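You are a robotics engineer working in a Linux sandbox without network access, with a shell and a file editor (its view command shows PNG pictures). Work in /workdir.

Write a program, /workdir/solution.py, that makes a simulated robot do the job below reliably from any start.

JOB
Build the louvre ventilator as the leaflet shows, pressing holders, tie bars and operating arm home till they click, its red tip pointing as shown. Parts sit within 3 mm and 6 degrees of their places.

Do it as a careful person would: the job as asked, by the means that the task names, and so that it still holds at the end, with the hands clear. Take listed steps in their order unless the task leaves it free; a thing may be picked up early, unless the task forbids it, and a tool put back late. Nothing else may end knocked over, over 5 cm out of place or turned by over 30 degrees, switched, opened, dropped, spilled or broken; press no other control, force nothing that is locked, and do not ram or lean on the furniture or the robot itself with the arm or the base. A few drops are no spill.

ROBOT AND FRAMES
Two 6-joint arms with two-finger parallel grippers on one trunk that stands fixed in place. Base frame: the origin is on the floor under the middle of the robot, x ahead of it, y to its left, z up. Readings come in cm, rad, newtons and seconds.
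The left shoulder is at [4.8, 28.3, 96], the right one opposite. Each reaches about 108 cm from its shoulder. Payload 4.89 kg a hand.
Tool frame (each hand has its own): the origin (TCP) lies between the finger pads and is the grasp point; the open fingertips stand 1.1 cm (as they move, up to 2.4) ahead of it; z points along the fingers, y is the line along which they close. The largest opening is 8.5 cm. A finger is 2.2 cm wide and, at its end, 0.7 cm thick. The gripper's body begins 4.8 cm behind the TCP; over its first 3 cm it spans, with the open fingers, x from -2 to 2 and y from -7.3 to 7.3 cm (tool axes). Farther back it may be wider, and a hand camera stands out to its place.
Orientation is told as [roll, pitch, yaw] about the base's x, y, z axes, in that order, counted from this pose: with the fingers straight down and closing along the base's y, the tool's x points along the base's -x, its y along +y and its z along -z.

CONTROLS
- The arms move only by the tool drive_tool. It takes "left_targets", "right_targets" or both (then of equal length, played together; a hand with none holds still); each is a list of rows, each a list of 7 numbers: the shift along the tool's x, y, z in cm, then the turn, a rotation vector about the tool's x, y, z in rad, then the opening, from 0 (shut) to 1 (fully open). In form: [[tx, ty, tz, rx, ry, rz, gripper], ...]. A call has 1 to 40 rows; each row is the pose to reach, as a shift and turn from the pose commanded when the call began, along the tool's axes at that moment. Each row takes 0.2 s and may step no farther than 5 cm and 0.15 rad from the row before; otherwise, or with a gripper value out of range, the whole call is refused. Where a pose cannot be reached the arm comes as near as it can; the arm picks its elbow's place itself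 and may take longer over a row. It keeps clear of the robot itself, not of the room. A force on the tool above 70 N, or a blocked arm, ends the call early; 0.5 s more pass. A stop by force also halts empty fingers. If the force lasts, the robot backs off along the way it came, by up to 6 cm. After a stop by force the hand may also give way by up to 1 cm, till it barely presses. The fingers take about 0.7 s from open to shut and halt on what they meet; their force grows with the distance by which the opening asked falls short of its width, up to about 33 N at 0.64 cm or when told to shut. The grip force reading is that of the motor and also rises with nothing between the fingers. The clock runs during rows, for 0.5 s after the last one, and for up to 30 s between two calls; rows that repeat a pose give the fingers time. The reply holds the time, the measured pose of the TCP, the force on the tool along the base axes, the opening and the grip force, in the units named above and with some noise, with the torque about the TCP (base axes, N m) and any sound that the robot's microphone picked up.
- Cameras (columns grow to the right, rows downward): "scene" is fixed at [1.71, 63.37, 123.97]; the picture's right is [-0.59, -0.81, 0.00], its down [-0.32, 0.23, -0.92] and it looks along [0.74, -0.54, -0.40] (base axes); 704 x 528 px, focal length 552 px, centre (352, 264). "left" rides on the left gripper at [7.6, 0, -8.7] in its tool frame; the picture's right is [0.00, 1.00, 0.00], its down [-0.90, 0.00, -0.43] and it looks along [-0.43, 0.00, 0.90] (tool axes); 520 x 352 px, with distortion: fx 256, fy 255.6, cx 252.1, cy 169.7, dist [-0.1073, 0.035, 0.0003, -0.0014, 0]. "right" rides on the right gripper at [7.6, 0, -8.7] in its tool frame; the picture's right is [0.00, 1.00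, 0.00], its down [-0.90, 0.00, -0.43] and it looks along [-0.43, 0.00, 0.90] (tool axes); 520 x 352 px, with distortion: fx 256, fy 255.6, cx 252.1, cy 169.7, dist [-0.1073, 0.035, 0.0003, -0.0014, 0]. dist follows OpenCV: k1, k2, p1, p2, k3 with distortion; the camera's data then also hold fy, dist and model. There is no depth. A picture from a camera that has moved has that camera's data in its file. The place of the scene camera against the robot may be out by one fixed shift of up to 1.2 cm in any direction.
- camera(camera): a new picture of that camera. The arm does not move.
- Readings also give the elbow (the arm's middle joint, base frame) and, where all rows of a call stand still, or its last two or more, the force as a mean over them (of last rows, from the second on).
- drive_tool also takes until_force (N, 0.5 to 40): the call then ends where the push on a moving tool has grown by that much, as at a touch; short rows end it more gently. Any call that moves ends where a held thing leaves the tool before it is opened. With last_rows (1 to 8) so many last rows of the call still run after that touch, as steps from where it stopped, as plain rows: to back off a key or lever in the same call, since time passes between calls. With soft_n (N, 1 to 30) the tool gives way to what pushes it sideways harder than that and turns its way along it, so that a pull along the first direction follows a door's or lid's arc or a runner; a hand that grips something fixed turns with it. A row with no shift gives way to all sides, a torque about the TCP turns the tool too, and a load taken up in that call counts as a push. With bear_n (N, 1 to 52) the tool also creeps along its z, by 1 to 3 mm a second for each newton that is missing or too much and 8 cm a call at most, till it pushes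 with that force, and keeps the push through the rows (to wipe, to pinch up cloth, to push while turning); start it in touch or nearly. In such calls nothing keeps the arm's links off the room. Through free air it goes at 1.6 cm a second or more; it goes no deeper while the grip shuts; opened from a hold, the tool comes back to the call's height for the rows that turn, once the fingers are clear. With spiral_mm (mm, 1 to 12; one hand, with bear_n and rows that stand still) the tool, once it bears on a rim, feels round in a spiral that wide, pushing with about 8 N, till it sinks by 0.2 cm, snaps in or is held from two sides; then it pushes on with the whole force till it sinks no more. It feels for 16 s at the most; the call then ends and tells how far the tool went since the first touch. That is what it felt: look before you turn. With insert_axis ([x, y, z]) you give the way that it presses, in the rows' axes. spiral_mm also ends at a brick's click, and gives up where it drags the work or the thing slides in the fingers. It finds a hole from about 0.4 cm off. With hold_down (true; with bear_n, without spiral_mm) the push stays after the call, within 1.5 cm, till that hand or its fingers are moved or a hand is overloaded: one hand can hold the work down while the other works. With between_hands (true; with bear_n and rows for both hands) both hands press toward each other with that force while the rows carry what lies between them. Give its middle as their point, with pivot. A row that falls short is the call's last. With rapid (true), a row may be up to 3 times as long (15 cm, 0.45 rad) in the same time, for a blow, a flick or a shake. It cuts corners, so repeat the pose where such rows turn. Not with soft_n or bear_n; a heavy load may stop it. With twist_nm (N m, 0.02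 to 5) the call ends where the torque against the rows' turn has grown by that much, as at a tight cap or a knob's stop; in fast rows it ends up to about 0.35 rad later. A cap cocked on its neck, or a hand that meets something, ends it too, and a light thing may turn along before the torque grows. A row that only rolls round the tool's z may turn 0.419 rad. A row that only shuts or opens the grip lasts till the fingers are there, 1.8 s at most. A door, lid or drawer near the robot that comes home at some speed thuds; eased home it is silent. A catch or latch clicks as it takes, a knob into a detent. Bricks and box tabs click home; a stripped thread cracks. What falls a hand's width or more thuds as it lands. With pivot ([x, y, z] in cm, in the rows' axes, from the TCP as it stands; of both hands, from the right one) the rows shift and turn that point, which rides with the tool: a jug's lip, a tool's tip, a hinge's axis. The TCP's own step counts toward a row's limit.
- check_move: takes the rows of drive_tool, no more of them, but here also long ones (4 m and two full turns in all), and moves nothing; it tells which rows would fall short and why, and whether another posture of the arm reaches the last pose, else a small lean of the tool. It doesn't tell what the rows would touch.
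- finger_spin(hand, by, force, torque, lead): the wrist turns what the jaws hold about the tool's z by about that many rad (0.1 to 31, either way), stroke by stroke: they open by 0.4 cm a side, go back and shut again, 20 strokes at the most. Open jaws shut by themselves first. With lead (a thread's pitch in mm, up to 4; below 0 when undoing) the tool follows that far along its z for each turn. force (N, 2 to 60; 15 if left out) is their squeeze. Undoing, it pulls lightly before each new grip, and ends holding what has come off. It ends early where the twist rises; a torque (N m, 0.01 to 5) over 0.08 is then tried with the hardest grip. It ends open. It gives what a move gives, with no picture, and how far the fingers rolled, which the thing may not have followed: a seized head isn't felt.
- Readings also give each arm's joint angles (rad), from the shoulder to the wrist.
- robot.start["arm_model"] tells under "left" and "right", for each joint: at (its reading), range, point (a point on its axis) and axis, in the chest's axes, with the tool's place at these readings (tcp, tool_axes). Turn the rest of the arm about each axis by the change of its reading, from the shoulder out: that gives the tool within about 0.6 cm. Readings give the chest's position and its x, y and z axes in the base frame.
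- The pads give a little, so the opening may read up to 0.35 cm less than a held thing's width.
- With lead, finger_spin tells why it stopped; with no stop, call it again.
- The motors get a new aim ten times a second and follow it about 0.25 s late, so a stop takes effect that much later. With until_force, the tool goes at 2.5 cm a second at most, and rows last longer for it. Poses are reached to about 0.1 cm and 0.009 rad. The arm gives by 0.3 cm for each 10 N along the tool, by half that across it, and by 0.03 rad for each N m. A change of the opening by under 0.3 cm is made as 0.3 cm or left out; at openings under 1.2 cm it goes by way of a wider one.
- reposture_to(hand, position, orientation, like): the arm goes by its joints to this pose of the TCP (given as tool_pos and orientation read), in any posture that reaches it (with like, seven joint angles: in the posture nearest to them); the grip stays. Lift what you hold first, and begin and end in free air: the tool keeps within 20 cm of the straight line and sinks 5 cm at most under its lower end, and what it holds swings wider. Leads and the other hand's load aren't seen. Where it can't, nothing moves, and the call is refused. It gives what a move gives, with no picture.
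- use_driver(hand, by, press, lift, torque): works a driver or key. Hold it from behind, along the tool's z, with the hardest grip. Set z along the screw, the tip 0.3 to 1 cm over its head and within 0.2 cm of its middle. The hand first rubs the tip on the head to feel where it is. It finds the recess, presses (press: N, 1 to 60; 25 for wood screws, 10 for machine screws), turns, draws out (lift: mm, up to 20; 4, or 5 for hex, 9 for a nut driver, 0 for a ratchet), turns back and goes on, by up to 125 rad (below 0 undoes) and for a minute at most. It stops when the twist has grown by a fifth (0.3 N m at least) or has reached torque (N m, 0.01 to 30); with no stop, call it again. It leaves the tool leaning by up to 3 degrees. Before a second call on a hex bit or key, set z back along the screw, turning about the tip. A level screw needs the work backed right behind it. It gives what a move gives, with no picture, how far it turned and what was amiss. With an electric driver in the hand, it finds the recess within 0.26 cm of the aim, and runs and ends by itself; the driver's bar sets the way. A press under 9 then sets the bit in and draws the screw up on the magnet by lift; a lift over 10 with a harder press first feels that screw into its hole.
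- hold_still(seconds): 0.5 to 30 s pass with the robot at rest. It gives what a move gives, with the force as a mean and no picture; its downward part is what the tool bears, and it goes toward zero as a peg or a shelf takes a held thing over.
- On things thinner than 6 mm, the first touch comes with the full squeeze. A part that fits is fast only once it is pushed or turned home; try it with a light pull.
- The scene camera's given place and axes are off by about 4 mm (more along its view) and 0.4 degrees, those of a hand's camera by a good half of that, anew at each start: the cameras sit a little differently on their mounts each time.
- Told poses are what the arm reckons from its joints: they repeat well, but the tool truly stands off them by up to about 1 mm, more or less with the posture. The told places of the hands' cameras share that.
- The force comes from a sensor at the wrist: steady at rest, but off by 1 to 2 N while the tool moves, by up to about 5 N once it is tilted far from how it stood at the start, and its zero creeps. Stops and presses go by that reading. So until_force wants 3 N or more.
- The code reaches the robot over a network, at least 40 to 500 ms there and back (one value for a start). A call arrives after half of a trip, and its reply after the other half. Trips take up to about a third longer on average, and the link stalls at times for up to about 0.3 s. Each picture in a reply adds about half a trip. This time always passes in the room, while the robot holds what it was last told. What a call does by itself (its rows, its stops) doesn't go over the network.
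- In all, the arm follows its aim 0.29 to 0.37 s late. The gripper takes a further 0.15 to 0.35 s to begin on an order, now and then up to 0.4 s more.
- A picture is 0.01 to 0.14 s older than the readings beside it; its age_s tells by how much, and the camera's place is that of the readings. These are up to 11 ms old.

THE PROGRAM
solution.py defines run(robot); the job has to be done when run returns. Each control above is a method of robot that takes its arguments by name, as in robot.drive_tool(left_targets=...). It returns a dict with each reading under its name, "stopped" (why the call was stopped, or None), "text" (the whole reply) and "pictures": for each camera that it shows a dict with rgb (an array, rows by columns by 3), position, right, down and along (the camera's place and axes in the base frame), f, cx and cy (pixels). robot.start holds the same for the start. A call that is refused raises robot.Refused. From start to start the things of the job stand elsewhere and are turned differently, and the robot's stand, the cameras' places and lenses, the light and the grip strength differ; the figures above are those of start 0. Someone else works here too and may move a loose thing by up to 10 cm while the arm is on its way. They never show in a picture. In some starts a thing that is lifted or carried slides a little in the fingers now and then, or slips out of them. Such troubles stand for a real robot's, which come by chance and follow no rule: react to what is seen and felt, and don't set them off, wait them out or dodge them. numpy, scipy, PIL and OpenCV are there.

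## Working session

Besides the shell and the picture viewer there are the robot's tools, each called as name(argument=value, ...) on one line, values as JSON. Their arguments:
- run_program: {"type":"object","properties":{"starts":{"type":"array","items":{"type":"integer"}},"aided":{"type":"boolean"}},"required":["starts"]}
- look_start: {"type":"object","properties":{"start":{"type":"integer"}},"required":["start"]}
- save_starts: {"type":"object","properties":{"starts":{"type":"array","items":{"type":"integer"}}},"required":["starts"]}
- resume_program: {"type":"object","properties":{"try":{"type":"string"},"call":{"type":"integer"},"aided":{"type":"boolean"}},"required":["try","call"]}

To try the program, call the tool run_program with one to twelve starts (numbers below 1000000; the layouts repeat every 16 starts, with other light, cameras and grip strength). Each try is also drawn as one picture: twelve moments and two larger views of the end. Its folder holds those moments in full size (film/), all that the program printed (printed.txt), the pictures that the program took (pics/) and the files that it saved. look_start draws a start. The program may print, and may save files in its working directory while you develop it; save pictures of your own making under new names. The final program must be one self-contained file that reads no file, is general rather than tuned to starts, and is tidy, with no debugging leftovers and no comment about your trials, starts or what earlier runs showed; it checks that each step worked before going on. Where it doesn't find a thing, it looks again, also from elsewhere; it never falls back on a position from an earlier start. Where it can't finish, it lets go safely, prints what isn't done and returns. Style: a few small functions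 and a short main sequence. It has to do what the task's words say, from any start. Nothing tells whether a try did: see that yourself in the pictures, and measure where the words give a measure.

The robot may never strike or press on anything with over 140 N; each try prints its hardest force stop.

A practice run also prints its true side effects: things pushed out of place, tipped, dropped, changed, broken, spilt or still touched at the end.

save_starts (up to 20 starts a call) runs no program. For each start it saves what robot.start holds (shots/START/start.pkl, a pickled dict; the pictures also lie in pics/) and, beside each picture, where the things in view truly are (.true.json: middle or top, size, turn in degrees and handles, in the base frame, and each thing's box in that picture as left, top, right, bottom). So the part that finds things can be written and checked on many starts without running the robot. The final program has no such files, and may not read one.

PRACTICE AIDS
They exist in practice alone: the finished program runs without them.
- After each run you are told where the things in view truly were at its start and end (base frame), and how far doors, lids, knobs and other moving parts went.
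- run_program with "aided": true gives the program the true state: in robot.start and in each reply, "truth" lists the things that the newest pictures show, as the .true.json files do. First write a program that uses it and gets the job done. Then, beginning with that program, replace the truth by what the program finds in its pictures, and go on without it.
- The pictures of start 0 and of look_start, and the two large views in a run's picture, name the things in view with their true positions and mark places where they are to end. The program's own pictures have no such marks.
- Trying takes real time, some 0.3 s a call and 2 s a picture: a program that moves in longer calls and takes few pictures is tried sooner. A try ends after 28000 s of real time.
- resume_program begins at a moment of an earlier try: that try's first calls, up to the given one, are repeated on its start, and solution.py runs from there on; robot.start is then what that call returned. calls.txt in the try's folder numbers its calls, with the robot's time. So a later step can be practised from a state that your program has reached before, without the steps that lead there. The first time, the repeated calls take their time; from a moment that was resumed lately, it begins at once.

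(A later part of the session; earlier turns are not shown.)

```bash
cd /workdir && ls . src dev runs && cat dev/build.sh && wc -l src/*.py
```

```text
.:
dev
pics
runs
shots
solution.py
src
start0
view

dev:
__pycache__
a_.py
barser.py
base.py
build.sh
calL0.pkl
chroma.py
core.py
data
ed.py
fit_frame.py
fit_frame2.py
fit_frame3.py
fit_more.py
fit_rest.py
fit_slat.py
frame0.pkl
frame1.pkl
frame2.pkl
frame3.pkl
frames.pkl
geo.py
grab.py
held.py
mock.py
moves.py
pics.py
pr.sh
replay.py
series.py
show.py
src_v1
state.py
survey.py
t1.py
t2.py
t3.py
t4.py
t5.py
t6.py
t7.py
t8.py
tail.py
tools.py
tr.sh
traced.py

runs:
002_start0
003_start0
004_start0
005_start0
006_start0
007_start0
008_start0
009_start0
010_start1
010_start2
010_start3
010_start4
010_start5
010_start6
010_start7
010_start8
011_start9
012_start1
012_start13
012_start15
012_start3
012_start6
012_start7
013_start1
014_start1
015_start1
016_start1
017_start1
018_start1
019_start1
020_start1
021_start10
021_start14
021_start2
021_start4
021_start5
021_start8
022_start0
022_start11
022_start12
023_start1
024_start10
024_start14
024_start15
024_start2
024_start4
024_start5
024_start6
024_start8
025_start10
026_start18
026_start19
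026_start20
026_start21
026_start22
026_start23
026_start24
026_start25
026_start30
026_start31

src:
1_shapes.py
2_vision.py
3_arms.py
4_bench.py
5_work.py
#!/bin/bash
# build.sh [dev [try call [stop]] | final]
cd /workdir; cat src/[0-9]_*.py > dev/core.py; cat dev/core.py dev/tail.py > dev/traced.py
[ "$1" = dev ] && cp dev/traced.py solution.py
[ -n "$2" ] && [ "$2" != - ] && sed -i "s/^_RESUME = None.*/_RESUME = ('$2', $3)/" solution.py
[ -n "$4" ] && sed -i "s/^_STOP = None.*/_STOP = $4/" solution.py
[ -n "$5" ] && sed -i "s/^_DROPS = .*/_DROPS = $5/" solution.py
[ "$1" = final ] && cp dev/core.py solution.py
true
  230 src/1_shapes.py
  298 src/2_vision.py
  172 src/3_arms.py
  241 src/4_bench.py
  529 src/5_work.py
 1470 total
```

```bash
cd /workdir && cat src/1_shapes.py src/2_vision.py
```

```text
"""Builds the louvre ventilator: holders, slats, tie bars and operating arm, in the leaflet's order.

Every thing is a known set of boxes. It is found by matching the edges of those boxes to the
pictures of the hand cameras, and it is looked at again just before it is taken or fitted.
Lengths are in cm, angles in rad, forces in N; a pose is a 4 x 4 matrix in the base frame.
"""
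import collections
import contextlib
import functools
import itertools

import cv2
import numpy as np
from numpy.linalg import inv, norm
from scipy import ndimage, optimize
from scipy.spatial.transform import Rotation

TABLE = 74.0
PITCH = 6.7          # from socket to socket along a row
ROW = 11.3           # from the middle of the frame to a row of sockets
FULL_OPENING = 8.5


# ---------------------------------------------------------------- poses

def pose(position=(0, 0, 0), turn=(0, 0, 0)):
    matrix = np.eye(4)
    matrix[:3, :3] = Rotation.from_rotvec(turn).as_matrix()
    matrix[:3, 3] = position
    return matrix


def shift(x=0.0, y=0.0, z=0.0):
    return pose((x, y, z))


def roll(angle):
    return pose(turn=(angle, 0, 0))


def pitch(angle):
    return pose(turn=(0, angle, 0))


def yaw(angle):
    return pose(turn=(0, 0, angle))


def carry(matrix, points):
    return np.asarray(points, float) @ matrix[:3, :3].T + matrix[:3, 3]


def turn_of(matrix):
    return Rotation.from_matrix(matrix[:3, :3]).as_rotvec()


def unit(vectors):
    return vectors / (norm(vectors, axis=-1, keepdims=True) + 1e-12)


# ---------------------------------------------------------------- shapes

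def box(half_x, half_y, bottom, top, x=0.0, y=0.0):
    return [(x - half_x, y - half_y, bottom), (x + half_x, y + half_y, top)]


def tube(outer, inner, bottom, top, x=0.0, y=0.0):
    """Four walls round an upright rectangular hole; outer and inner are half sizes."""
    thick, middle = np.subtract(outer, inner) / 2, np.add(outer, inner) / 2
    return [wall for side in (1, -1) for wall in (
        box(thick[0], outer[1], bottom, top, x + side * middle[0], y),
        box(inner[0], thick[1], bottom, top, x, y + side * middle[1]))]


class Shape:
    """A solid made of boxes, with points along its edges.

    paints name the colour of some of its boxes; holes are the middles and radii of round rims;
    within the box bevelled its edges are too soft to be seen.
    """

    def __init__(self, name, boxes, paints=(), holes=(), bevelled=box(0, 0, 0, 0)):
        self.name, self.paints = name, paints
        self.low, self.high = np.array(boxes, float).transpose(1, 0, 2)
        edges = [edge for corners in zip(self.low, self.high) for edge in self.box_edges(*corners)]
        points, tangents = (np.vstack(column) for column in zip(*edges))
        corner = self.is_corner(points, tangents) & ~((points > bevelled[0]) & (points < bevelled[1])).all(1)
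        rims = [self.hole_edge(*hole) for hole in holes]
        self.points = np.vstack([points[corner]] + [rim[0] for rim in rims])
        self.tangents = np.vstack([tangents[corner]] + [rim[1] for rim in rims])

    @staticmethod
    def box_edges(low, high):
        for axis, *ends in itertools.product(range(3), (low, high), (low, high)):
            length = high[axis] - low[axis]
            count = int(3.5 * np.sqrt(length)) + 1
            points = np.empty((count, 3))
            points[:, axis] = low[axis] + length * (np.arange(count) + 0.8) / (count + 0.6)
            for other, end in zip(((axis + 1) % 3, (axis + 2) % 3), ends):
                points[:, other] = end[other]
            yield points, np.tile(np.eye(3)[axis], (count, 1))

    @staticmethod
    def hole_edge(middle, radius):
        angles = np.linspace(0, 2 * np.pi, 12, endpoint=False)
        outward = np.c_[np.cos(angles), np.sin(angles), 0 * angles]
        return middle + radius * outward, np.cross((0, 0, 1), outward)

    def is_corner(self, points, tangents):
        """Tells true edges from seams: one or three of the four quarters round them are solid."""
        first, second = np.roll(tangents, 1, 1), np.roll(tangents, 2, 1)
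        solid = sum(self.distances(points + 0.01 * (a * first + b * second)) == 0
                    for a, b in itertools.product((1, -1), repeat=2))
        return solid % 2 == 1

    def distances(self, points):
        beyond = np.maximum(self.low - points[:, None], points[:, None] - self.high)
        return norm(np.maximum(beyond, 0), axis=2).min(1)


SOCKETS = [(row * ROW, k * PITCH) for row in (1, -1) for k in (2, 1, 0, -1, -2)]
TAB = (-5.0, -18.0)

FRAME = Shape('frame', [
    *tube((14.27, 18.97), (12.92, 17.03), 0, 3.55),
    *(box(1.61, 17.03, 0, 0.3, x=side * 11.31) for side in (1, -1)),
    *(wall for place in SOCKETS for wall in tube((1.49, 1.11), (0.84, 0.48), 0.3, 2.2, *place)),
    box(0.6, 0.25, 3.55, 4.8, *TAB)], paints=[('dark', 0), ('dark', 1), ('dark', 2), ('dark', 3)])
HOLDER = Shape('holder', [
    box(0.8, 0.45, 0, 1.6), box(1.1, 0.69, 1.6, 2.0), box(0.2, 0.25, 2.0, 9.9),
    box(1.1, 0.22, 2.0, 9.72, y=0.47), box(1.1, 0.22, 2.0, 9.72, y=-0.47), box(0.17, 0.17, 9.9, 10.9)],
    paints=[('grey', 3), ('grey', 4)], bevelled=box(1.2, 0.68, 9.2, 9.95))
SLAT = Shape('slat', [box(11.0, 0.2, 0, 7.6)], paints=[('green', 0)])
BAR = Shape('tie bar', [box(15.0, 0.7, 0, 1.0)], paints=[('grey', 0)],
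            holes=[((k * PITCH, 0, z), 0.25) for k in range(-2, 3) for z in (0.0, 1.0)])
LEVER = Shape('operating arm', [
    box(1.65, 0.77, 0.08, 1.42, x=6.27), box(1.72, 0.42, 0.45, 1.22, x=2.9),
    *tube((1.18, 0.79), (0.66, 0.31), 0, 1.55)], paints=[('red', 0), ('dark', 1), ('dark', 3)])
BLOCK = Shape('block', [box(12.0, 4.2, 0, 2.1)], paints=[('brown', 0)])
RACK = Shape('rack', [box(0.9, 9.45, 0, 2.9, x=side * 7.0) for side in (1, -1)])


def lying(shape, turn):
    """The pose of a shape, turned so, that lies on a level top with its middle over the origin."""
    points = carry(turn, shape.points)
    return pose(-(points.min(0) + points.max(0) * (1, 1, 0)) / (2, 2, 1)) @ turn


# The ways in which each kind of part can lie with its length along x.
LYING = {shape: [lying(shape, roll(k * np.pi / 2) @ pitch(np.pi / 2 * (shape is HOLDER))) for k in quarter_turns]
         for shape, quarter_turns in ((HOLDER, (1, 0)), (SLAT, (1,)), (BAR, (0, 1, 2)), (LEVER, (0, 1, 2)))}

# The seats in which each kind of part can rest on each stand.
SEATS = {
    (HOLDER, BLOCK): [shift(5.0 * k, 2.3 * side, 0.5) for k in range(-2, 3) for side in (1, -1)],
    (SLAT, RACK): [shift(0, 4.0 * k, 0.8) for k in range(-2, 3)],
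    (BAR, BLOCK): [shift(x, 0, 2.1) @ yaw(heading) for heading in (0, np.pi / 2) for x in (0, -7, 7)],
    (BAR, RACK): [shift(0, y, 2.9) for y in (-6, 6)],
    (LEVER, BLOCK): [shift(x, 0, 2.1) @ yaw(k * np.pi / 4) @ shift(-2.7) for x in (0, -6, 6) for k in range(8)],
}


def fingertip(opening):
    """How far the fingertips stand ahead of the TCP."""
    return np.sqrt(5.75 ** 2 - (opening / 2 - 0.57) ** 2) - 3.3


@functools.lru_cache(maxsize=None)
def gripper_shape(opening):
    tip, half = fingertip(opening), opening / 2
    fingers = [link for side in (1, -1) for link in (
        box(1.1, 0.37, tip - 3.75, tip, y=side * (half + 0.37)),
        box(0.8, 0.6, tip - 3.75, tip - 1.9, y=side * (half + 0.8)),
        box(1.4, 0.9, tip - 4.15, tip - 3.75, y=side * (half + 0.9)),
        box(1.4, 1.25, tip - 4.6, tip - 4.15, y=side * (half + 1.25)),
        box(1.95, 1.3 + 0.15 * half, tip - 5.6, tip - 4.6, y=side * (1.8 + 0.85 * half)),
        box(1.95, 1.85 + 0.14 * half, tip - 6.6, tip - 5.6, y=side * (2.35 + 0.59 * half)),
        box(1.95, 2.0 + half / 8, -9.5, tip - 6.6, y=side * (half * 0.125 + 4.3)))]
    return Shape('gripper', [*fingers, box(3.6, 3.9, -19.0, -7.0), box(2.0, 1.8, -11.5, -7.6, x=7.9)])


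class Thing:
    """A shape somewhere in the room; it moves with its base (a thing or a hand), if it has one."""

    def __init__(self, shape, where, base=None):
        self.shape = shape
        self.put(where, base)

    def put(self, where, base):
        self.base = base
        self.local = where if base is None else inv(base.pose) @ where

    @property
    def pose(self):
        return self.local if self.base is None else self.base.pose @ self.local

    @property
    def outline(self):
        return carry(self.pose, self.shape.points)

    @property
    def middle(self):
        return carry(self.pose, (self.shape.low.min(0) + self.shape.high.max(0)) / 2)

    @property
    def upright(self):
        return self.pose[2, 2] > 0.75

    def distance(self, points, limit):
        """The least distance from the points to this thing, or the limit if that is less."""
        points = carry(inv(self.pose), points)
        low, high = self.shape.low.min(0) - limit, self.shape.high.max(0) + limit
        points = points[((points > low) & (points < high)).all(1)]
        return min(limit, self.shape.distances(points).min()) if len(points) else limit

    def gap(self, other, limit):
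        return min(self.distance(other.outline, limit), other.distance(self.outline, limit))

    def hides(self, points, eye, margin=-0.01):
        """Which of the points this thing, grown by the margin, hides from the eye."""
        back = inv(self.pose)
        points = carry(back, points)
        sight = (carry(back, eye) - points + 1e-9)[:, None]
        first = (self.shape.low - margin - points[:, None]) / sight
        second = (self.shape.high + margin - points[:, None]) / sight
        enter, leave = np.minimum(first, second).max(2), np.maximum(first, second).min(2)
        before_lens = 1 - 2.5 / norm(sight, axis=2)
        return (np.minimum(leave, before_lens) > np.maximum(enter, 0)).any(1)


# ---------------------------------------------------------------- vision

FINE = 0.25          # pixels between the samples across an edge
CELL = 0.35          # cm between the places that a search tries
WORK_AREA = (50.0, 122.0, -72.0, 66.0)

# Where each paint begins and is full, in log brightness, red-green and green-blue against the table.
PAINTS = {'dark': (0, -0.45, -0.85), 'grey': (2, -0.03, -0.12), 'green': (1, -0.08, -0.16),
          'brown': (1, 0.02, 0.08), 'red': (1, 0.35, 0.7)}


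class Picture:
    """One picture of a hand camera, with the grippers as they stood when it was taken."""

    def __init__(self, data, arm, grippers):
        self.arm, self.grippers = arm, grippers
        self.rgb = np.asarray(data['rgb'], np.float32)
        self.focal = np.array([data['f'], data.get('fy', data['f'])])
        self.centre = np.array([data['cx'], data['cy']])
        self.lens = np.array(data.get('dist', np.zeros(5)), float)
        axes = np.array([data['right'], data['down'], data['along']], float).T
        self.told = pose(data['position'], Rotation.from_matrix(axes).as_rotvec())
        self.channels = self.rgb @ np.float32([[0.33, 0.8, 0], [0.34, -0.8, 0.8], [0.33, 0, -0.8]])
        grain = np.median(norm(np.diff(self.channels, axis=1), axis=2))
        self.faint = max(2.5, 0.9 * grain)

    @property
    def pose(self):
        return self.told @ self.arm.mount

    def project(self, points, mount=None):
        camera = self.pose if mount is None else self.told @ mount
        seen = carry(inv(camera), points)
        x, y = (np.clip(seen[..., k] / np.maximum(seen[..., 2], 0.5), -1.6, 1.6) for k in (0, 1))
        k1, k2, p1, p2, k3 = self.lens
        square = x * x + y * y
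        radial = 1 + square * (k1 + square * (k2 + square * k3))
        return self.centre + self.focal * np.stack([
            x * radial + 2 * p1 * x * y + p2 * (square + 2 * x * x),
            y * radial + 2 * p2 * x * y + p1 * (square + 2 * y * y)], -1)

    def shows(self, points, things=()):
        """Which of the points lie in the picture, hidden neither by a gripper nor by the things."""
        pixels, eye = self.project(points), self.pose[:3, 3]
        shown = ((pixels > 4) & (pixels < np.array(self.rgb.shape[1::-1]) - 5)).all(1)
        shown &= (points - eye) @ self.pose[:3, 2] > 3
        for thing in (*self.grippers, *things):
            shown[shown] = ~thing.hides(points[shown], eye, 0.1 if thing in self.grippers else -0.01)
        return shown

    def edge_strength(self, pixels, normals, reach):
        """Offsets along each normal, and how clearly an edge peaks at each of them (0 to 1)."""
        offsets = FINE * np.arange(-round(reach / FINE) - 3, round(reach / FINE) + 4)
        lines = pixels[:, None] + offsets[:, None] * normals[:, None]
        along = normals[:, None, ::-1] * (1, -1)
        values = sum(sample(self.channels, lines + k * along, cv2.INTER_CUBIC) for k in (-1, 0, 1)) / 3
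        slope = norm(values[:, 4:] - values[:, :-4], axis=2)
        before, here, after = slope[:, :-2], slope[:, 1:-1], slope[:, 2:]
        peak = (here >= before) & (here > after)
        vertex = 0.5 * (before - after) / np.minimum(before - 2 * here + after, -1e-6)
        return offsets[3:-3] + FINE * vertex * peak, peak * here ** 2 / (here ** 2 + (2 * self.faint) ** 2)

    def tints(self):
        """Log brightness, red-green and green-blue of each pixel, less those of the table."""
        red, green, blue = np.log(cv2.GaussianBlur(self.rgb, (0, 0), 0.7) + 6).transpose(2, 0, 1)
        tints = np.dstack([(red + green + blue) / 3, red - green, green - blue])
        table = grid((62, 105, -55, 55), 1.5, TABLE).reshape(-1, 3)
        table = table[self.shows(table)]
        on_table = sample(tints, self.project(table)[None])[0] if len(table) > 50 else tints.reshape(-1, 3)
        return tints - np.median(on_table[on_table[:, 0] >= np.median(on_table[:, 0])], axis=0)

    def paint(self, name):
        channel, none, full = PAINTS[name]
        amount = np.clip((self.tints[..., channel] - none) / (full - none), 0, 1)
        return amount if name in ('dark', 'red') else amount * (1 - self.paint('dark'))


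def sample(image, pixels, method=cv2.INTER_LINEAR):
    return cv2.remap(image, pixels.astype(np.float32), None, method, borderMode=cv2.BORDER_REPLICATE)


def grid(area, step, height):
    x, y = np.meshgrid(np.arange(area[0], area[1], step), np.arange(area[2], area[3], step), indexing='ij')
    return np.dstack([x, y, np.full_like(x, height, float)])


class Fit:
    """The pose near a thing's present one at which its edges best match the pictures.

    spread tells how far it may be off along and about its own axes, or those of the pose axes
    (0: not at all); members are the things that move with it, scene those that may hide it.
    support (0 to 1) tells how well the edges match, count how many points on them are in view.
    """

    def __init__(self, thing, pictures, scene, spread, members=(), axes=None):
        self.start = thing.pose if axes is None else axes
        self.pose = thing.pose
        self.free = np.flatnonzero(spread)
        self.spread = np.array(spread, float)[self.free]
        self.values = np.zeros(len(self.free))
        self.views = [view for view in (self.view(picture, [thing, *members], scene) for picture in pictures)
                      if len(view[1]) >= 6]
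        self.count = sum(len(points) for _, points, _ in self.views)
        self.support = self.weakest = 0.0
        if self.count:
            self.pivot = np.vstack([points for _, points, _ in self.views]).mean(0) * (axes is None)
            outcomes = []
            for self.values in self.sweep():
                for reach in (2.5, 1.5, 1.0):
                    self.refine(reach)
                outcomes.append((self.support - 0.01 * norm(self.values / self.spread), self.values))
            self.values = max(outcomes, key=lambda outcome: outcome[0])[1]
            self.refine(1.0)
            self.pose = self.pose_at(self.values) @ inv(self.start) @ self.pose

    def view(self, picture, things, scene):
        """The edge points that the picture shows and their directions, in the axes of the fit."""
        points = np.vstack([thing.outline for thing in things])
        tangents = np.vstack([thing.shape.tangents @ thing.pose[:3, :3].T for thing in things])
        end_on = np.abs((unit(points - picture.pose[:3, 3]) * tangents).sum(1)) > 0.96
        shown = picture.shows(points, {*things, *scene}) & ~end_on
        return picture, carry(inv(self.start), points[shown]), tangents[shown] @ self.start[:3, :3]

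    def pose_at(self, values):
        full = np.zeros(6)
        full[self.free] = values
        return self.start @ pose(self.pivot + full[:3], full[3:]) @ pose(-self.pivot)

    def across_edges(self):
        """For each picture: the points' pixels, their normals, and their travel per free value."""
        here = self.pose_at(self.values)
        for picture, points, tangents in self.views:
            pixels = picture.project(carry(here, points))
            along = unit(picture.project(carry(here, points + 0.02 * tangents)) - pixels)
            normals = along[:, ::-1] * (1, -1)
            travel = [((picture.project(carry(self.pose_at(self.values + step), points)) - pixels) * normals).sum(1)
                      for step in 1e-4 * np.eye(len(self.free))]
            yield picture, pixels, normals, np.array(travel).T / 1e-4

    def sweep(self):
        """Values worth refining: the present ones, and the best on a grid of the three that tell most."""
        views = list(self.across_edges())
        travel = np.vstack([view[3] for view in views])
        spans = np.percentile(np.abs(travel), 85, axis=0) * self.spread
        swept = np.argsort(-spans)[:3]
        steps = np.clip(np.ceil(spans[swept] / 0.9), 1, 14).astype(int)
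        tries = np.array(list(itertools.product(*(np.linspace(-1, 1, 2 * n + 1) for n in steps))))
        reach = min(45, np.ceil(spans[swept].sum()) + 2)
        strength = np.vstack([picture.edge_strength(pixels, normals, reach)[1] for picture, pixels, normals, _ in views])
        some = np.random.default_rng(0).permutation(len(travel))[:600]
        width = max(1.3, 1.4 * (spans[swept] / steps).max()) / FINE
        hill = (np.arange(-int(width), int(width) + 1) / width) ** 2
        strength = ndimage.grey_dilation(strength[some], structure=-hill[None]).astype(np.float32)
        strength[:, [0, -1]] = strength.mean()
        moves = (tries * self.spread[swept] / FINE).astype(np.float32) @ travel[some][:, swept].T.astype(np.float32)
        columns = np.clip(moves + strength.shape[1] / 2, 0, strength.shape[1] - 1).astype(np.int16)
        scores = strength[np.arange(len(some)), columns].mean(1).reshape(2 * steps + 1)
        peaks = np.flatnonzero(scores == ndimage.maximum_filter(scores, 3))
        peaks = peaks[np.argsort(-scores.flat[peaks])[:4]]
        starts = np.zeros((len(peaks) + 1, len(self.free)))
        starts[1:, swept] = tries[peaks] * self.spread[swept]
        return starts

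    def refine(self, reach):
        """Pairs each point with the clearest edge within reach and solves for the free values."""
        self.matches, rows = [], []
        for (picture, pixels, normals, travel), view in zip(self.across_edges(), self.views):
            offsets, strength = picture.edge_strength(pixels, normals, 1.5 * reach)
            best = np.arange(len(pixels)), (strength * np.exp(-0.5 * (offsets / reach) ** 2)).argmax(1)
            self.matches.append((picture, view[1], pixels + offsets[best][:, None] * normals, normals, strength[best]))
            rows.append(np.c_[travel, offsets[best], strength[best]])
        travel, offsets, strength = np.split(np.vstack(rows), [-2, -1], axis=1)
        step, prior = np.zeros((len(self.free), 1)), np.diag(4 / self.spread ** 2)
        for _ in range(6):
            weighted = travel * strength / (1 + ((offsets - travel @ step) / (0.4 * reach)) ** 2)
            step = np.linalg.solve(weighted.T @ travel + prior, weighted.T @ offsets - prior @ self.values[:, None])
        self.values = self.values + step[:, 0]
        matched = strength * np.exp(-0.5 * ((offsets - travel @ step) / 0.6) ** 2)
        telling = np.abs(travel) + 0.02 * np.abs(travel).mean(0) + 1e-9
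        self.support = float(matched.mean())
        self.weakest = float(((matched * telling).sum(0) / telling.sum(0)).min())


def calibrate(arm, frame, pictures, scene):
    """Finds how the camera truly sits on the hand from its views of the frame; places the frame."""
    fits = [Fit(frame, [picture], scene, (1.2, 1.2, 0.4, 0.012, 0.012, 0.03)) for picture in pictures]
    matches = [fit.matches[0] for fit in fits if fit.count > 150 and fit.support > 0.3]

    def placed(values):
        return frame.pose @ pose((*values[:2], 0), (0, 0, values[2])), pose(values[3:6], values[6:])

    def misses(values):
        where, mount = placed(values)
        return np.concatenate([((picture.project(carry(where, points), mount) - pixels) * normals).sum(1) * strength
                               for picture, points, pixels, normals, strength in matches]
                              + [values[3:] / np.repeat((1.0, 0.02), 3)])

    if len(matches) < 3:
        return False
    where, arm.mount = placed(optimize.least_squares(misses, np.zeros(9), loss='cauchy', f_scale=0.4, x_scale='jac').x)
    frame.put(where, None)
    return True


def plan_view(pictures, area, height, layer):
    """A layer of the pictures as seen from straight above at that height, averaged over them."""
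    places = grid(area, CELL, height)
    total, weight = 0, 0.3
    for picture in pictures:
        few = places[::4, ::4]
        shown = picture.shows(few.reshape(-1, 3)).reshape(few.shape[:2])
        shown = ndimage.binary_erosion(shown, border_value=1).repeat(4, 0).repeat(4, 1)
        shown = shown[:places.shape[0], :places.shape[1]] * (45 / norm(places - picture.pose[:3, 3], axis=2)) ** 2
        total, weight = total + shown * layer(picture, picture.project(places)), weight + shown
    return total / weight


def edge_layer(picture, pixels):
    """Edges as complex numbers: twice the angle of their normal, and their clearness as size."""
    above = sample(cv2.GaussianBlur(picture.channels, (0, 0), 0.6), pixels)
    slope = (np.gradient(above, axis=0) + 1j * np.gradient(above, axis=1))
    edges = (slope ** 2).sum(2) / ((np.abs(slope) ** 2).sum(2) + (2.5 * picture.faint) ** 2)
    return ndimage.gaussian_filter(edges, 0.6)


def paint_map(pictures, area, height, name):
    """Where a paint shows at that height; wide stretches of grey are paper, not parts."""
    amount = plan_view(pictures, area, height, lambda picture, pixels: sample(picture.paint(name), pixels))
    return amount - ndimage.grey_opening(ndimage.gaussian_filter(amount, 1), 11).clip(0, amount) * (name == 'grey')


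def probes(things):
    """Places about the origin, by height and kind, where the things show an edge or a paint from above."""
    edges, paints = collections.defaultdict(list), collections.defaultdict(list)
    for thing in things:
        shape, outline = thing.shape, thing.outline
        tangents = np.abs(shape.tangents @ thing.pose[:3, :3].T)
        upper = ~thing.hides(outline + (0, 0, 0.05), thing.middle + (0, 0, 1e4), 0.02)
        upper &= (tangents[:, 2] < 0.7) & (tangents[:, :2].min(1) < 0.1)
        for point, tangent in zip(outline[upper], tangents[upper]):
            edges[round(2 * point[2]) / 2, -1 if tangent[0] > 0.5 else 1].append(point[:2])
        up = np.abs(thing.pose[2, :3]).argmax()
        for paint, index in shape.paints:
            low, high = shape.low[index], shape.high[index]
            inset = np.minimum(0.5, 0.4 * (high - low))
            sides = list(np.linspace(low + inset, high - inset, 4).T)
            sides[up] = [high[up] if thing.pose[2, up] > 0 else low[up]]
            for point in carry(thing.pose, list(itertools.product(*sides))):
                paints[round(2 * point[2]) / 2, paint].append(point[:2])
    most = max(len(points) for points in edges.values())
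    return ({key: points[::1 + most // 50] for key, points in edges.items() if len(points) > 0.2 * most},
            {key: points[::1 + len(points) // 110 * 2] for key, points in paints.items()})


def summed(layer, places, heading):
    """For every cell, the sum of the layer over the places about it, turned by the heading."""
    cells = np.rint(np.array(places) @ yaw(heading)[:2, :2].T / CELL).astype(int)
    rim = np.abs(cells).max()
    padded, total = np.pad(layer.astype(np.float32), rim), np.zeros(layer.shape, np.float32)
    for row, column in cells + rim:
        total += padded[row:row + layer.shape[0], column:column + layer.shape[1]]
    return total


def search(thing, members, pictures, area, rest):
    """The likeliest poses in the area for the thing, if it lies in that rest pose over the table."""
    before = thing.pose, thing.base
    thing.put(shift(z=TABLE) @ rest, None)
    edges, paints = probes([thing, *members])
    radius = norm(np.vstack([part.outline for part in (thing, *members)])[:, :2], axis=1).max()
    thing.put(*before)
    edge_maps = {height: plan_view(pictures, area, height, edge_layer) for height in {key[0] for key in edges}}
    paint_maps = {key: paint_map(pictures, area, *key) for key in paints}
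    whole_turn = thing.shape in (LEVER, HOLDER) or abs(rest[2, 0]) > 0.01
    best = chosen = 0
    for heading in np.arange(0, np.pi * (1 + whole_turn), min(0.12, 0.55 / radius)):
        edge = sum(summed(sign * (edge_maps[height] * np.exp(-2j * heading)).real, places, heading)
                   for (height, sign), places in edges.items()) / sum(map(len, edges.values()))
        score = 0.1 + np.maximum(edge, 0)
        for name in {key[1] for key in paints}:
            keys = [key for key in paints if key[1] == name]
            paint = sum(summed(paint_maps[key], paints[key], heading) for key in keys)
            score = score * paint / sum(len(paints[key]) for key in keys)
        best, chosen = np.maximum(best, score), np.where(score > best, heading, chosen)
    peaks = np.argwhere((best == ndimage.maximum_filter(best, 9)) & (best > 0.002))
    peaks = sorted(map(tuple, peaks), key=lambda cell: -best[cell])[:40]
    places = grid(area, CELL, TABLE)
    return [shift(*places[cell]) @ yaw(chosen[cell]) @ rest for cell in peaks]


def perches(shape):
    """How a fallen part may rest: its ends on the table, the block, the slats, the pins, or higher."""
    length = np.ptp(shape.points, axis=0).max()
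    return [shift(z=low + rise / 2) @ pitch(np.arcsin(rise / length))
            for low in (0, 2.1, 10.2, 11.4) for rise in np.arange(0, min(16 - low, 0.6 * length), 1.2)]
```

```bash
cd /workdir && cat src/3_arms.py src/4_bench.py
```

```text
# ---------------------------------------------------------------- arms

DOWN = pitch(np.pi)                      # fingers straight down, camera on the robot's side
CAMERA = shift(7.6, 0, -8.7) @ pitch(-0.4453)
REACH = 80.6                             # shoulder to wrist, a little short of the stretched arm
ROLL_LIMIT = 2.98
LINK_RADII = np.array([4.5, 7.5, 3.0, 5.5, 7.0, 7.0, 7.0, 6.0, 6.0, 6.0, 7.5, 7.5])
ABOVE_ALL = TABLE + 13.0                 # a little over the tallest part
SLACK = 1.15                             # how much wider than a part the fingers open to take it
EASE = 0.7                               # and to let it go


class Trouble(Exception):
    """A step did not work."""


class Moved(Trouble):
    """A thing is no longer where it was."""

    def __init__(self, thing, how='is not where it was'):
        super().__init__(f'the {thing.shape.name} {how}')
        self.thing = thing


def between(start, goal, fraction):
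    step = inv(start) @ goal
    return start @ pose(fraction * step[:3, 3], fraction * turn_of(step))


def subdivided(start, poses, stride=4.0):
    """The way from start through the poses, in steps that one row may take."""
    way = []
    for goal in poses:
        step = inv(start) @ goal
        count = int(max(norm(step[:3, 3]) / stride, norm(turn_of(step)) / 0.125)) + 1
        way += [between(start, goal, k / count) for k in range(1, count + 1)]
        start = goal
    return way


def sweep(start, goal, long_way):
    """Poses from start to goal that turn about the vertical, so that what is held stays upright."""
    relative = goal @ inv(start)
    *_, z, w = Rotation.from_matrix(relative[:3, :3]).as_quat(canonical=True)
    spin = 2 * np.arctan2(z, w)
    rest = turn_of(yaw(-spin) @ relative)
    spin -= long_way * np.copysign(2 * np.pi, spin)
    offset = goal[:3, 3] - start[:3, 3]
    count = int(max(norm(offset) / 3.6, (abs(spin) + norm(rest)) / 0.115)) + 1
    return [pose(start[:3, 3] + t * offset) @ yaw(t * spin) @ pose(turn=t * rest) @ pose(turn=turn_of(start))
            for t in np.linspace(0, 1, count + 1)]


class Arm:
    """One arm: its readings, what it can reach, and its plain moves."""

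    def __init__(self, robot, name):
        self.robot, self.name = robot, name
        self.side = 1 if name == 'left' else -1
        self.shoulder = np.add(robot.start['chest position'], (6.0, 42.0 * self.side, 0.0))
        self.parking = shift(52, 52 * self.side, 106) @ DOWN
        self.mount = np.eye(4)
        self.opening = FULL_OPENING
        self.part, self.part_width, self.origin = None, 0.0, None
        self.clicks = 0
        self.read(robot.start)

    def read(self, reply):
        turn = Rotation.from_euler('xyz', reply[f'{self.name}_orientation']).as_rotvec()
        self.pose = pose(reply[f'{self.name}_tool_pos'], turn) @ DOWN
        self.load = np.array([*reply[f'{self.name}_force'], *reply[f'{self.name}_moment']], float)
        self.width = reply[f'{self.name}_gripper_width']
        self.stopped = reply['stopped']
        self.clicks += any(line.startswith('heard') and ('snap' in line or 'click' in line)
                           for line in reply['text'].splitlines())

    def gripper(self, tool=None, opening=None):
        opening = np.clip(self.width if opening is None else opening, 0, FULL_OPENING)
        return Thing(gripper_shape(round(float(opening), 1)), self.pose if tool is None else tool)

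    def posture(self, tool):
        """For a pose of the tool: the reach to spare, the last joint's angle, and points on the arm."""
        tip, ahead = tool[:3, 3], tool[:3, 2]
        third = tip - 24.2 * ahead
        flat = (third - self.shoulder)[:2]
        swing = np.arctan2(flat[1], flat[0]) + self.side * np.arcsin(13.4 / max(norm(flat), 14))
        across = np.array([-np.sin(swing), np.cos(swing), 0])
        link = unit(np.cross(ahead, across))
        second = third - 10 * link
        first = second + 13.4 * self.side * across
        span, outward = norm(first - self.shoulder), unit(first - self.shoulder)
        along = (42.5 ** 2 - 39.2 ** 2 + span ** 2) / (2 * span)
        elbow = self.shoulder + along * outward + np.sqrt(max(42.5 ** 2 - along ** 2, 0)) * np.cross(outward, across)
        points = np.array([tip, tip - 6 * ahead, (tool @ CAMERA)[:3, 3], tip - 15 * ahead, third, second,
                           *np.linspace(first, elbow, 5), elbow - 13.8 * self.side * across])
        return REACH - span, np.arctan2(tool[:3, 1] @ link, -tool[:3, 0] @ link), points

    def spare(self, tool):
        """The reach to spare at a pose; below zero if the arm or its last joint cannot get there."""
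        spare, angle, _ = self.posture(tool)
        return min(spare, 20 * (ROLL_LIMIT - abs(angle)), 40 * (0.9 - abs(tool[1, 2])))

    def within_reach(self, tool):
        """The pose, drawn level toward the shoulder as far as needed to reach it."""
        for _ in range(3):
            inward = unit((self.shoulder - tool[:3, 3]) * (1, 1, 0))
            tool = pose(inward * 1.1 * max(0, 0.3 - self.posture(tool)[0])) @ tool
        return tool

    def gap(self, tool, other, other_tool=None):
        """The room between this arm, with its tool at that pose, and the other arm."""
        mine, theirs = self.posture(tool)[2], other.posture(other.pose if other_tool is None else other_tool)[2]
        return (norm(mine[:, None] - theirs, axis=2) - LINK_RADII[:, None] - LINK_RADII).min()

    def drive(self, poses, hold=2, stride=4.0, **options):
        """Moves the tool through the poses and stays for some rows; false if it was stopped."""
        way = subdivided(self.pose, poses, stride)
        way += way[-1:] * hold
        while way:
            steps = [inv(self.pose) @ goal for goal in way[:40]]
            steps = list(itertools.takewhile(lambda step: norm(turn_of(step)) < 1.5, steps))
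            rows = [[*map(float, (*step[:3, 3], *turn_of(step))), self.opening / FULL_OPENING] for step in steps]
            try:
                self.read(self.robot.drive_tool(**{f'{self.name}_targets': rows}, **options))
            except self.robot.Refused as refusal:
                raise Trouble(f'a move of the {self.name} arm was refused: {refusal}')
            self.check_hold()
            if self.stopped:
                return False
            way = subdivided(self.pose, way[len(steps):], stride + 0.5)
        return True

    def move(self, poses, **options):
        """A drive that nothing should stop."""
        if not self.drive(poses, **options):
            raise Trouble(f'the {self.name} arm was stopped: {self.stopped}')

    def settle(self, goal, points=((0, 0, 0),), tolerance=0.05, tries=4):
        """Moves to the goal, and again until the points (in the tool's axes) are as near as asked."""
        for _ in range(tries):
            self.move([goal])
            if norm((carry(self.pose, points) - carry(goal, points)) * (1, 1, 0.4), axis=1).max() < tolerance:
                return

    def check_hold(self):
        if self.part and (self.width < self.part_width - 0.25 or 'left the tool' in str(self.stopped)):
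            part, self.part = self.part, None
            part.put(part.pose, None)
            raise Moved(part, 'has slipped out of the fingers')

    def set_opening(self, opening):
        self.opening = opening
        self.drive([self.pose])

    def rise(self, height):
        """Straight up as far as the arm reaches, then drawn in toward the shoulder."""
        self.drive([self.within_reach(shift(z=z) @ self.pose) for z in np.linspace(0, height, 4)[1:]], stride=2.5)

    def withdraw(self, margin=0.5):
        """Takes the hand, and what it holds, up above all things."""
        lowest = min(thing.outline[:, 2].min() for thing in (self.gripper(), self.part) if thing)
        if lowest < ABOVE_ALL + margin:
            self.rise(ABOVE_ALL + margin - lowest)

    def release(self, where, base):
        """Opens the fingers a little, leaving the part there, and withdraws."""
        part, self.part = self.part, None
        part.put(where, base)
        self.set_opening(self.part_width + EASE)
        self.withdraw()


# ---------------------------------------------------------------- the bench

# How well the edges of a thing must match for it to count as found.
SURE = {FRAME: 0.42, BLOCK: 0.42, RACK: 0.5, BAR: 0.58, LEVER: 0.52, HOLDER: 0.45, SLAT: 0.45}


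def looking_at(point, distance, heading, tilt):
    """The pose of a tool whose camera, turned so and tilted so from straight down, looks at the point."""
    camera = pose(point) @ yaw(heading) @ pitch(-tilt) @ DOWN @ shift(z=-distance)
    return camera @ inv(CAMERA)


def level_spread(thing, reach, turn):
    """The spread of a fit that lets a thing slide and turn on what it rests on."""
    up = np.abs(thing.pose[2, :3]) > 0.75
    return (*(reach * ~up), *(turn * up))


def overlaps(thing, others):
    """Whether the thing stands in any of the others."""
    low, high = thing.shape.low, thing.shape.high
    core = (low + high) / 2 + np.linspace(-0.45, 0.45, 25)[:, None, None] * (high - low)
    return any(other.distance(carry(thing.pose, core.reshape(-1, 3)), 0.1) == 0 for other in others)


class Bench:
    """Both arms and everything known to be on the table."""

    def __init__(self, robot, places):
        self.robot, self.places = robot, places
        self.arms = [Arm(robot, 'left'), Arm(robot, 'right')]
        self.things = []
        self.missing = []
        self.frame = Thing(FRAME, np.eye(4))
        self.far_limit = np.inf

    def other(self, arm):
        return self.arms[arm is self.arms[0]]

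    def members(self, thing):
        return [member for member in self.things if member.base is thing]

    def free_seats(self, part):
        """Where on the stands there is room for the part."""
        seats = (Thing(part.shape, stand.pose @ seat, stand) for stand in self.things
                 for seat in SEATS.get((part.shape, stand.shape), ()))
        return [seat for seat in seats
                if all(seat.gap(thing, 1) >= 1 for thing in self.things if thing not in (seat.base, part))]

    # moving

    def clearance(self, arm, tool, opening=None, things=None, limit=1.5):
        """The room between the arm at that pose, with what it holds, and the things and the table."""
        moving = [arm.gripper(tool, opening)]
        if arm.part:
            moving.append(Thing(arm.part.shape, tool @ arm.part.local))
        wrist = arm.posture(tool)[2][4:8]
        lowest = min(wrist[:, 2].min() - 7, *(thing.outline[:, 2].min() for thing in moving))
        room = min(limit, lowest - TABLE)
        if lowest < ABOVE_ALL + 0.2:
            for thing in self.things if things is None else things:
                if thing is not arm.part:
                    room = min(room, thing.distance(wrist, limit + 7) - 7, *(thing.gap(body, limit) for body in moving))
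        return room

    def drawn_back(self, arm, tool):
        """The pose, drawn toward the robot so that it is in reach and keeps off the leaflet."""
        points = arm.gripper(tool).outline
        if arm.part:
            points = np.vstack([points, carry(tool @ arm.part.local, arm.part.shape.points)])
        excess = (points[:, 0] - self.far_limit - 0.3 * (points[:, 2] - ABOVE_ALL)).max()
        return arm.within_reach(shift(x=-max(0, excess)) @ tool)

    def route(self, arm, goal):
        """Poses that lead to the goal clear of all things."""
        needed = min(0.8, self.clearance(arm, arm.pose) - 0.1, self.clearance(arm, goal) - 0.1)
        for lift, long_way in itertools.product((0, 4, 9, 15), (False, True)):
            middle = [self.drawn_back(arm, shift(z=lift) @ tool) for tool in sweep(arm.pose, goal, long_way)]
            way = subdivided(arm.pose, [*middle, goal])
            angles = np.array([arm.posture(tool)[1] for tool in (arm.pose, *way)])
            if np.abs(np.diff(angles)).max() < 1 and all(self.clearance(arm, tool) >= needed for tool in way):
                return way
        raise Trouble(f'no clear way for the {arm.name} arm')

    def travel(self, arm, goal):
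        """Takes the tool to a pose above the things; the other arm first makes way if need be."""
        way, other = self.route(arm, arm.within_reach(goal)), self.other(arm)
        if min(arm.gap(tool, other) for tool in way) < 2.5:
            self.park(other)
        arm.move(way)

    def park(self, arm):
        arm.move(self.route(arm, arm.parking))

    # looking

    def picture(self, arm):
        data = self.robot.camera(camera=arm.name)['pictures'][arm.name]
        return Picture(data, arm, [hand.gripper() for hand in self.arms])

    def picture_from(self, arm, tool):
        if not arm.part:
            arm.opening = FULL_OPENING
        self.travel(arm, tool)
        return self.picture(arm)

    def overview(self, back=0.0):
        """Pictures of the whole table from high up."""
        return [self.picture_from(arm, shift(x - back, y * arm.side, 110) @ DOWN) for arm in self.arms
                for x, y in ((60, 44), (80, 42), (78, 14), (60, 14))]

    def views_of(self, point, distance):
        """Pictures of a place from three sides, by the nearer of the free hands."""
        arm = min(self.arms, key=lambda arm: (bool(arm.part), norm(point - arm.shoulder)))
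        views = [looking_at(carry(pose(point) @ yaw(heading), (4, 0, 0)), distance, heading, 0.4)
                 for heading in np.array((0.9, 0, -1.3)) * arm.side]
        return [self.picture_from(arm, self.drawn_back(arm, tool)) for tool in views]

    def locate(self, thing, pictures, area=WORK_AREA, astray=False):
        """Searches the area for a thing on the table, or for one astray in any rest; true if it is found."""
        members = self.members(thing)
        scene = [other for other in self.things if other is not thing and other not in members]
        before, fits = (thing.pose, thing.base), []
        rests, ways = (perches(thing.shape), LYING[thing.shape][:2]) if astray else ([np.eye(4)], [np.eye(4)])
        length = np.ptp(thing.shape.points, axis=0).max()
        spread = (0.8 + 1.7 * (thing.shape in (BAR, RACK)), 0.8, 0.4 * astray, 0.1 * astray, 0.6 / length * astray, 1.2 / length)
        for rest in rests:
            candidates = search(thing, members, pictures, area, rest @ ways[0])
            free = (where for where in candidates if not overlaps(Thing(thing.shape, where), scene))
            for where, way in itertools.product(itertools.islice(free, 6), ways):
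                thing.put(where @ inv(ways[0]) @ way, None)
                fits.append(Fit(thing, pictures, scene, spread, members, axes=where @ inv(ways[0])))
        best = max(fits, key=lambda fit: fit.support * (fit.count > 40), default=None)
        found = best is not None and best.count > 40 and best.support > SURE[thing.shape]
        thing.put(*((best.pose, None) if found else before))
        if found and thing.shape is FRAME and thing.pose[0, 0] < 0:
            thing.put(thing.pose @ yaw(np.pi), None)
        if found and thing not in self.things:
            self.things.append(thing)
        return found

    def look_for(self, thing, pictures, area=WORK_AREA, astray=False):
        """Finds a thing in the pictures, or else in new ones of the whole table."""
        if not (self.locate(thing, pictures, area, astray)
                or any(self.locate(thing, self.overview(back), WORK_AREA, astray) for back in (3, 7))):
            raise Trouble(f'cannot find the {thing.shape.name}')

    def seen_seated(self, part, pictures):
        """Whether the part is in a free seat or in one of its places; if so, it is put there."""
        seats = self.free_seats(part) + [Thing(part.shape, place.target(self.frame), self.frame) for place in self.places
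                                         if place.shape is part.shape and place.part in (None, part)]
        scene = [thing for thing in self.things if thing is not part]
        fits = [(Fit(seat, pictures, scene, (0.3, 0.3, 0.6, 0.03, 0.03, 0.02)), seat) for seat in seats]
        fit, seat = max(fits, key=lambda pair: pair[0].support * (pair[0].count > 100))
        if fit.count > 100 and fit.support > SURE[part.shape] + 0.1 and fit.weakest > SURE[part.shape]:
            part.put(fit.pose, seat.base)
            return True
        return False

    def find_again(self, thing):
        """Finds a thing that has been moved or has fallen, and first what it stood on."""
        if thing.base:
            self.find_again(thing.base)
        x, y, _ = thing.middle
        half = 14 + np.ptp(thing.shape.points, axis=0).max() / 2
        pictures, is_part = self.views_of((x, y, TABLE + 3), 36), thing.shape in LYING
        if not (is_part and self.seen_seated(thing, pictures)):
            self.look_for(thing, pictures, (x - half, x + half, y - half, y + half), is_part)

    def confirm(self, thing, pictures, spread, axes=None):
        """Corrects where a thing is; the pictures must show it about there."""
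        fit = Fit(thing, pictures, self.things, spread, self.members(thing), axes)
        if fit.count < 25 or fit.weakest < SURE[thing.shape] - 0.12:
            raise Moved(thing)
        thing.put(fit.pose, thing.base)

    def check_frame(self, picture):
        """Corrects where the frame is for the hand that took the picture."""
        kept, turned = (Fit(self.frame, [picture], self.things, spread, self.members(self.frame))
                        for spread in ((0.3, 0.3, 0, 0, 0, 0), (1.0, 1.0, 0, 0, 0, 0.04)))
        fit = turned if turned.support > kept.support + 0.03 else kept
        if fit.weakest < SURE[FRAME] - 0.06:
            raise Moved(self.frame)
        self.frame.put(fit.pose, None)
        return picture

    def placed_by_frame(self, picture):
        """The picture, with its camera's place corrected by the frame that it shows."""
        fit = Fit(self.frame, [picture], self.things, (0.3, 0.3, 0.15, 0.002, 0.002, 0.004), self.members(self.frame))
        if fit.count > 100 and fit.support > SURE[FRAME]:
            picture.told = self.frame.pose @ inv(fit.pose) @ picture.told
        return picture

    def look_at_work(self, arm, watched):
        own = self.check_frame(self.picture(arm))
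        return [own, self.placed_by_frame(self.picture(self.other(arm)))] if watched else [own]

    def post_watcher(self, arm, part, tools):
        """Sets the other hand where it best sees the part from the side; false if there is no room."""
        watcher, options = self.other(arm), []
        hiding = [thing for thing in self.things if thing is not arm.part] + [part, arm.gripper(tools[-1])]
        for heading, tilt, distance in itertools.product(np.arange(0, 1.7, 0.4), (0.9, 1.1), (25, 30, 36, 44)):
            tool = self.drawn_back(watcher, looking_at(part.middle + (0, 0, 2.5), distance, arm.side * heading, tilt))
            if watcher.spare(tool) > 0 and min(watcher.gap(tool, arm, at) for at in tools) > 3.5:
                hidden = np.any([thing.hides(part.outline, (tool @ CAMERA)[:3, 3]) for thing in hiding], axis=0)
                broadside = 1.5 - abs(tool[:3, 1] @ tools[-1][:3, 1])
                options.append(((~hidden).mean() * broadside ** 0.5 / distance ** 0.7, tool))
        watcher.opening = FULL_OPENING
        for _, tool in sorted(options, key=lambda option: -option[0]):
            if self.clearance(watcher, tool, FULL_OPENING) >= 1.2:
                way = self.route(watcher, tool)
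                if min(watcher.gap(step, arm) for step in way) > 2:
                    return watcher.drive(way)
        return False

    def survey(self):
        """Finds the frame, calibrates both hand cameras on it, and finds all the parts."""
        for arm in self.arms:
            arm.rise(110 - arm.pose[2, 3])
        pictures = self.overview()
        self.look_for(self.frame, pictures)
        self.far_limit = self.frame.middle[0] + 19
        for arm in self.arms:
            self.calibrate_camera(arm)
        for shape, stand in ((HOLDER, Thing(BLOCK, np.eye(4))), (SLAT, Thing(RACK, np.eye(4)))):
            self.things += [Thing(shape, seat, stand) for seat in SEATS[shape, stand.shape]]
            self.look_for(stand, pictures)
        for shape in (LEVER, BAR, BAR):
            self.look_for(Thing(shape, np.eye(4)), pictures)

    def calibrate_camera(self, arm):
        views = ((-3, 34, 0, 0.45), (-4, 30, -1.3, 0.45), (-6, 29, 0, 0.15), (-6, 29, 1.2, 0.45), (3, 31, 0, 0.9))
        for _ in range(3):
            pictures = [self.picture_from(arm, looking_at(self.frame.middle + (x, 0, 0), distance, heading * arm.side, tilt))
                        for x, distance, heading, tilt in views]
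            if calibrate(arm, self.frame, pictures, self.things):
                return
            self.find_again(self.frame)
        raise Trouble(f'cannot calibrate the {arm.name} camera')
```

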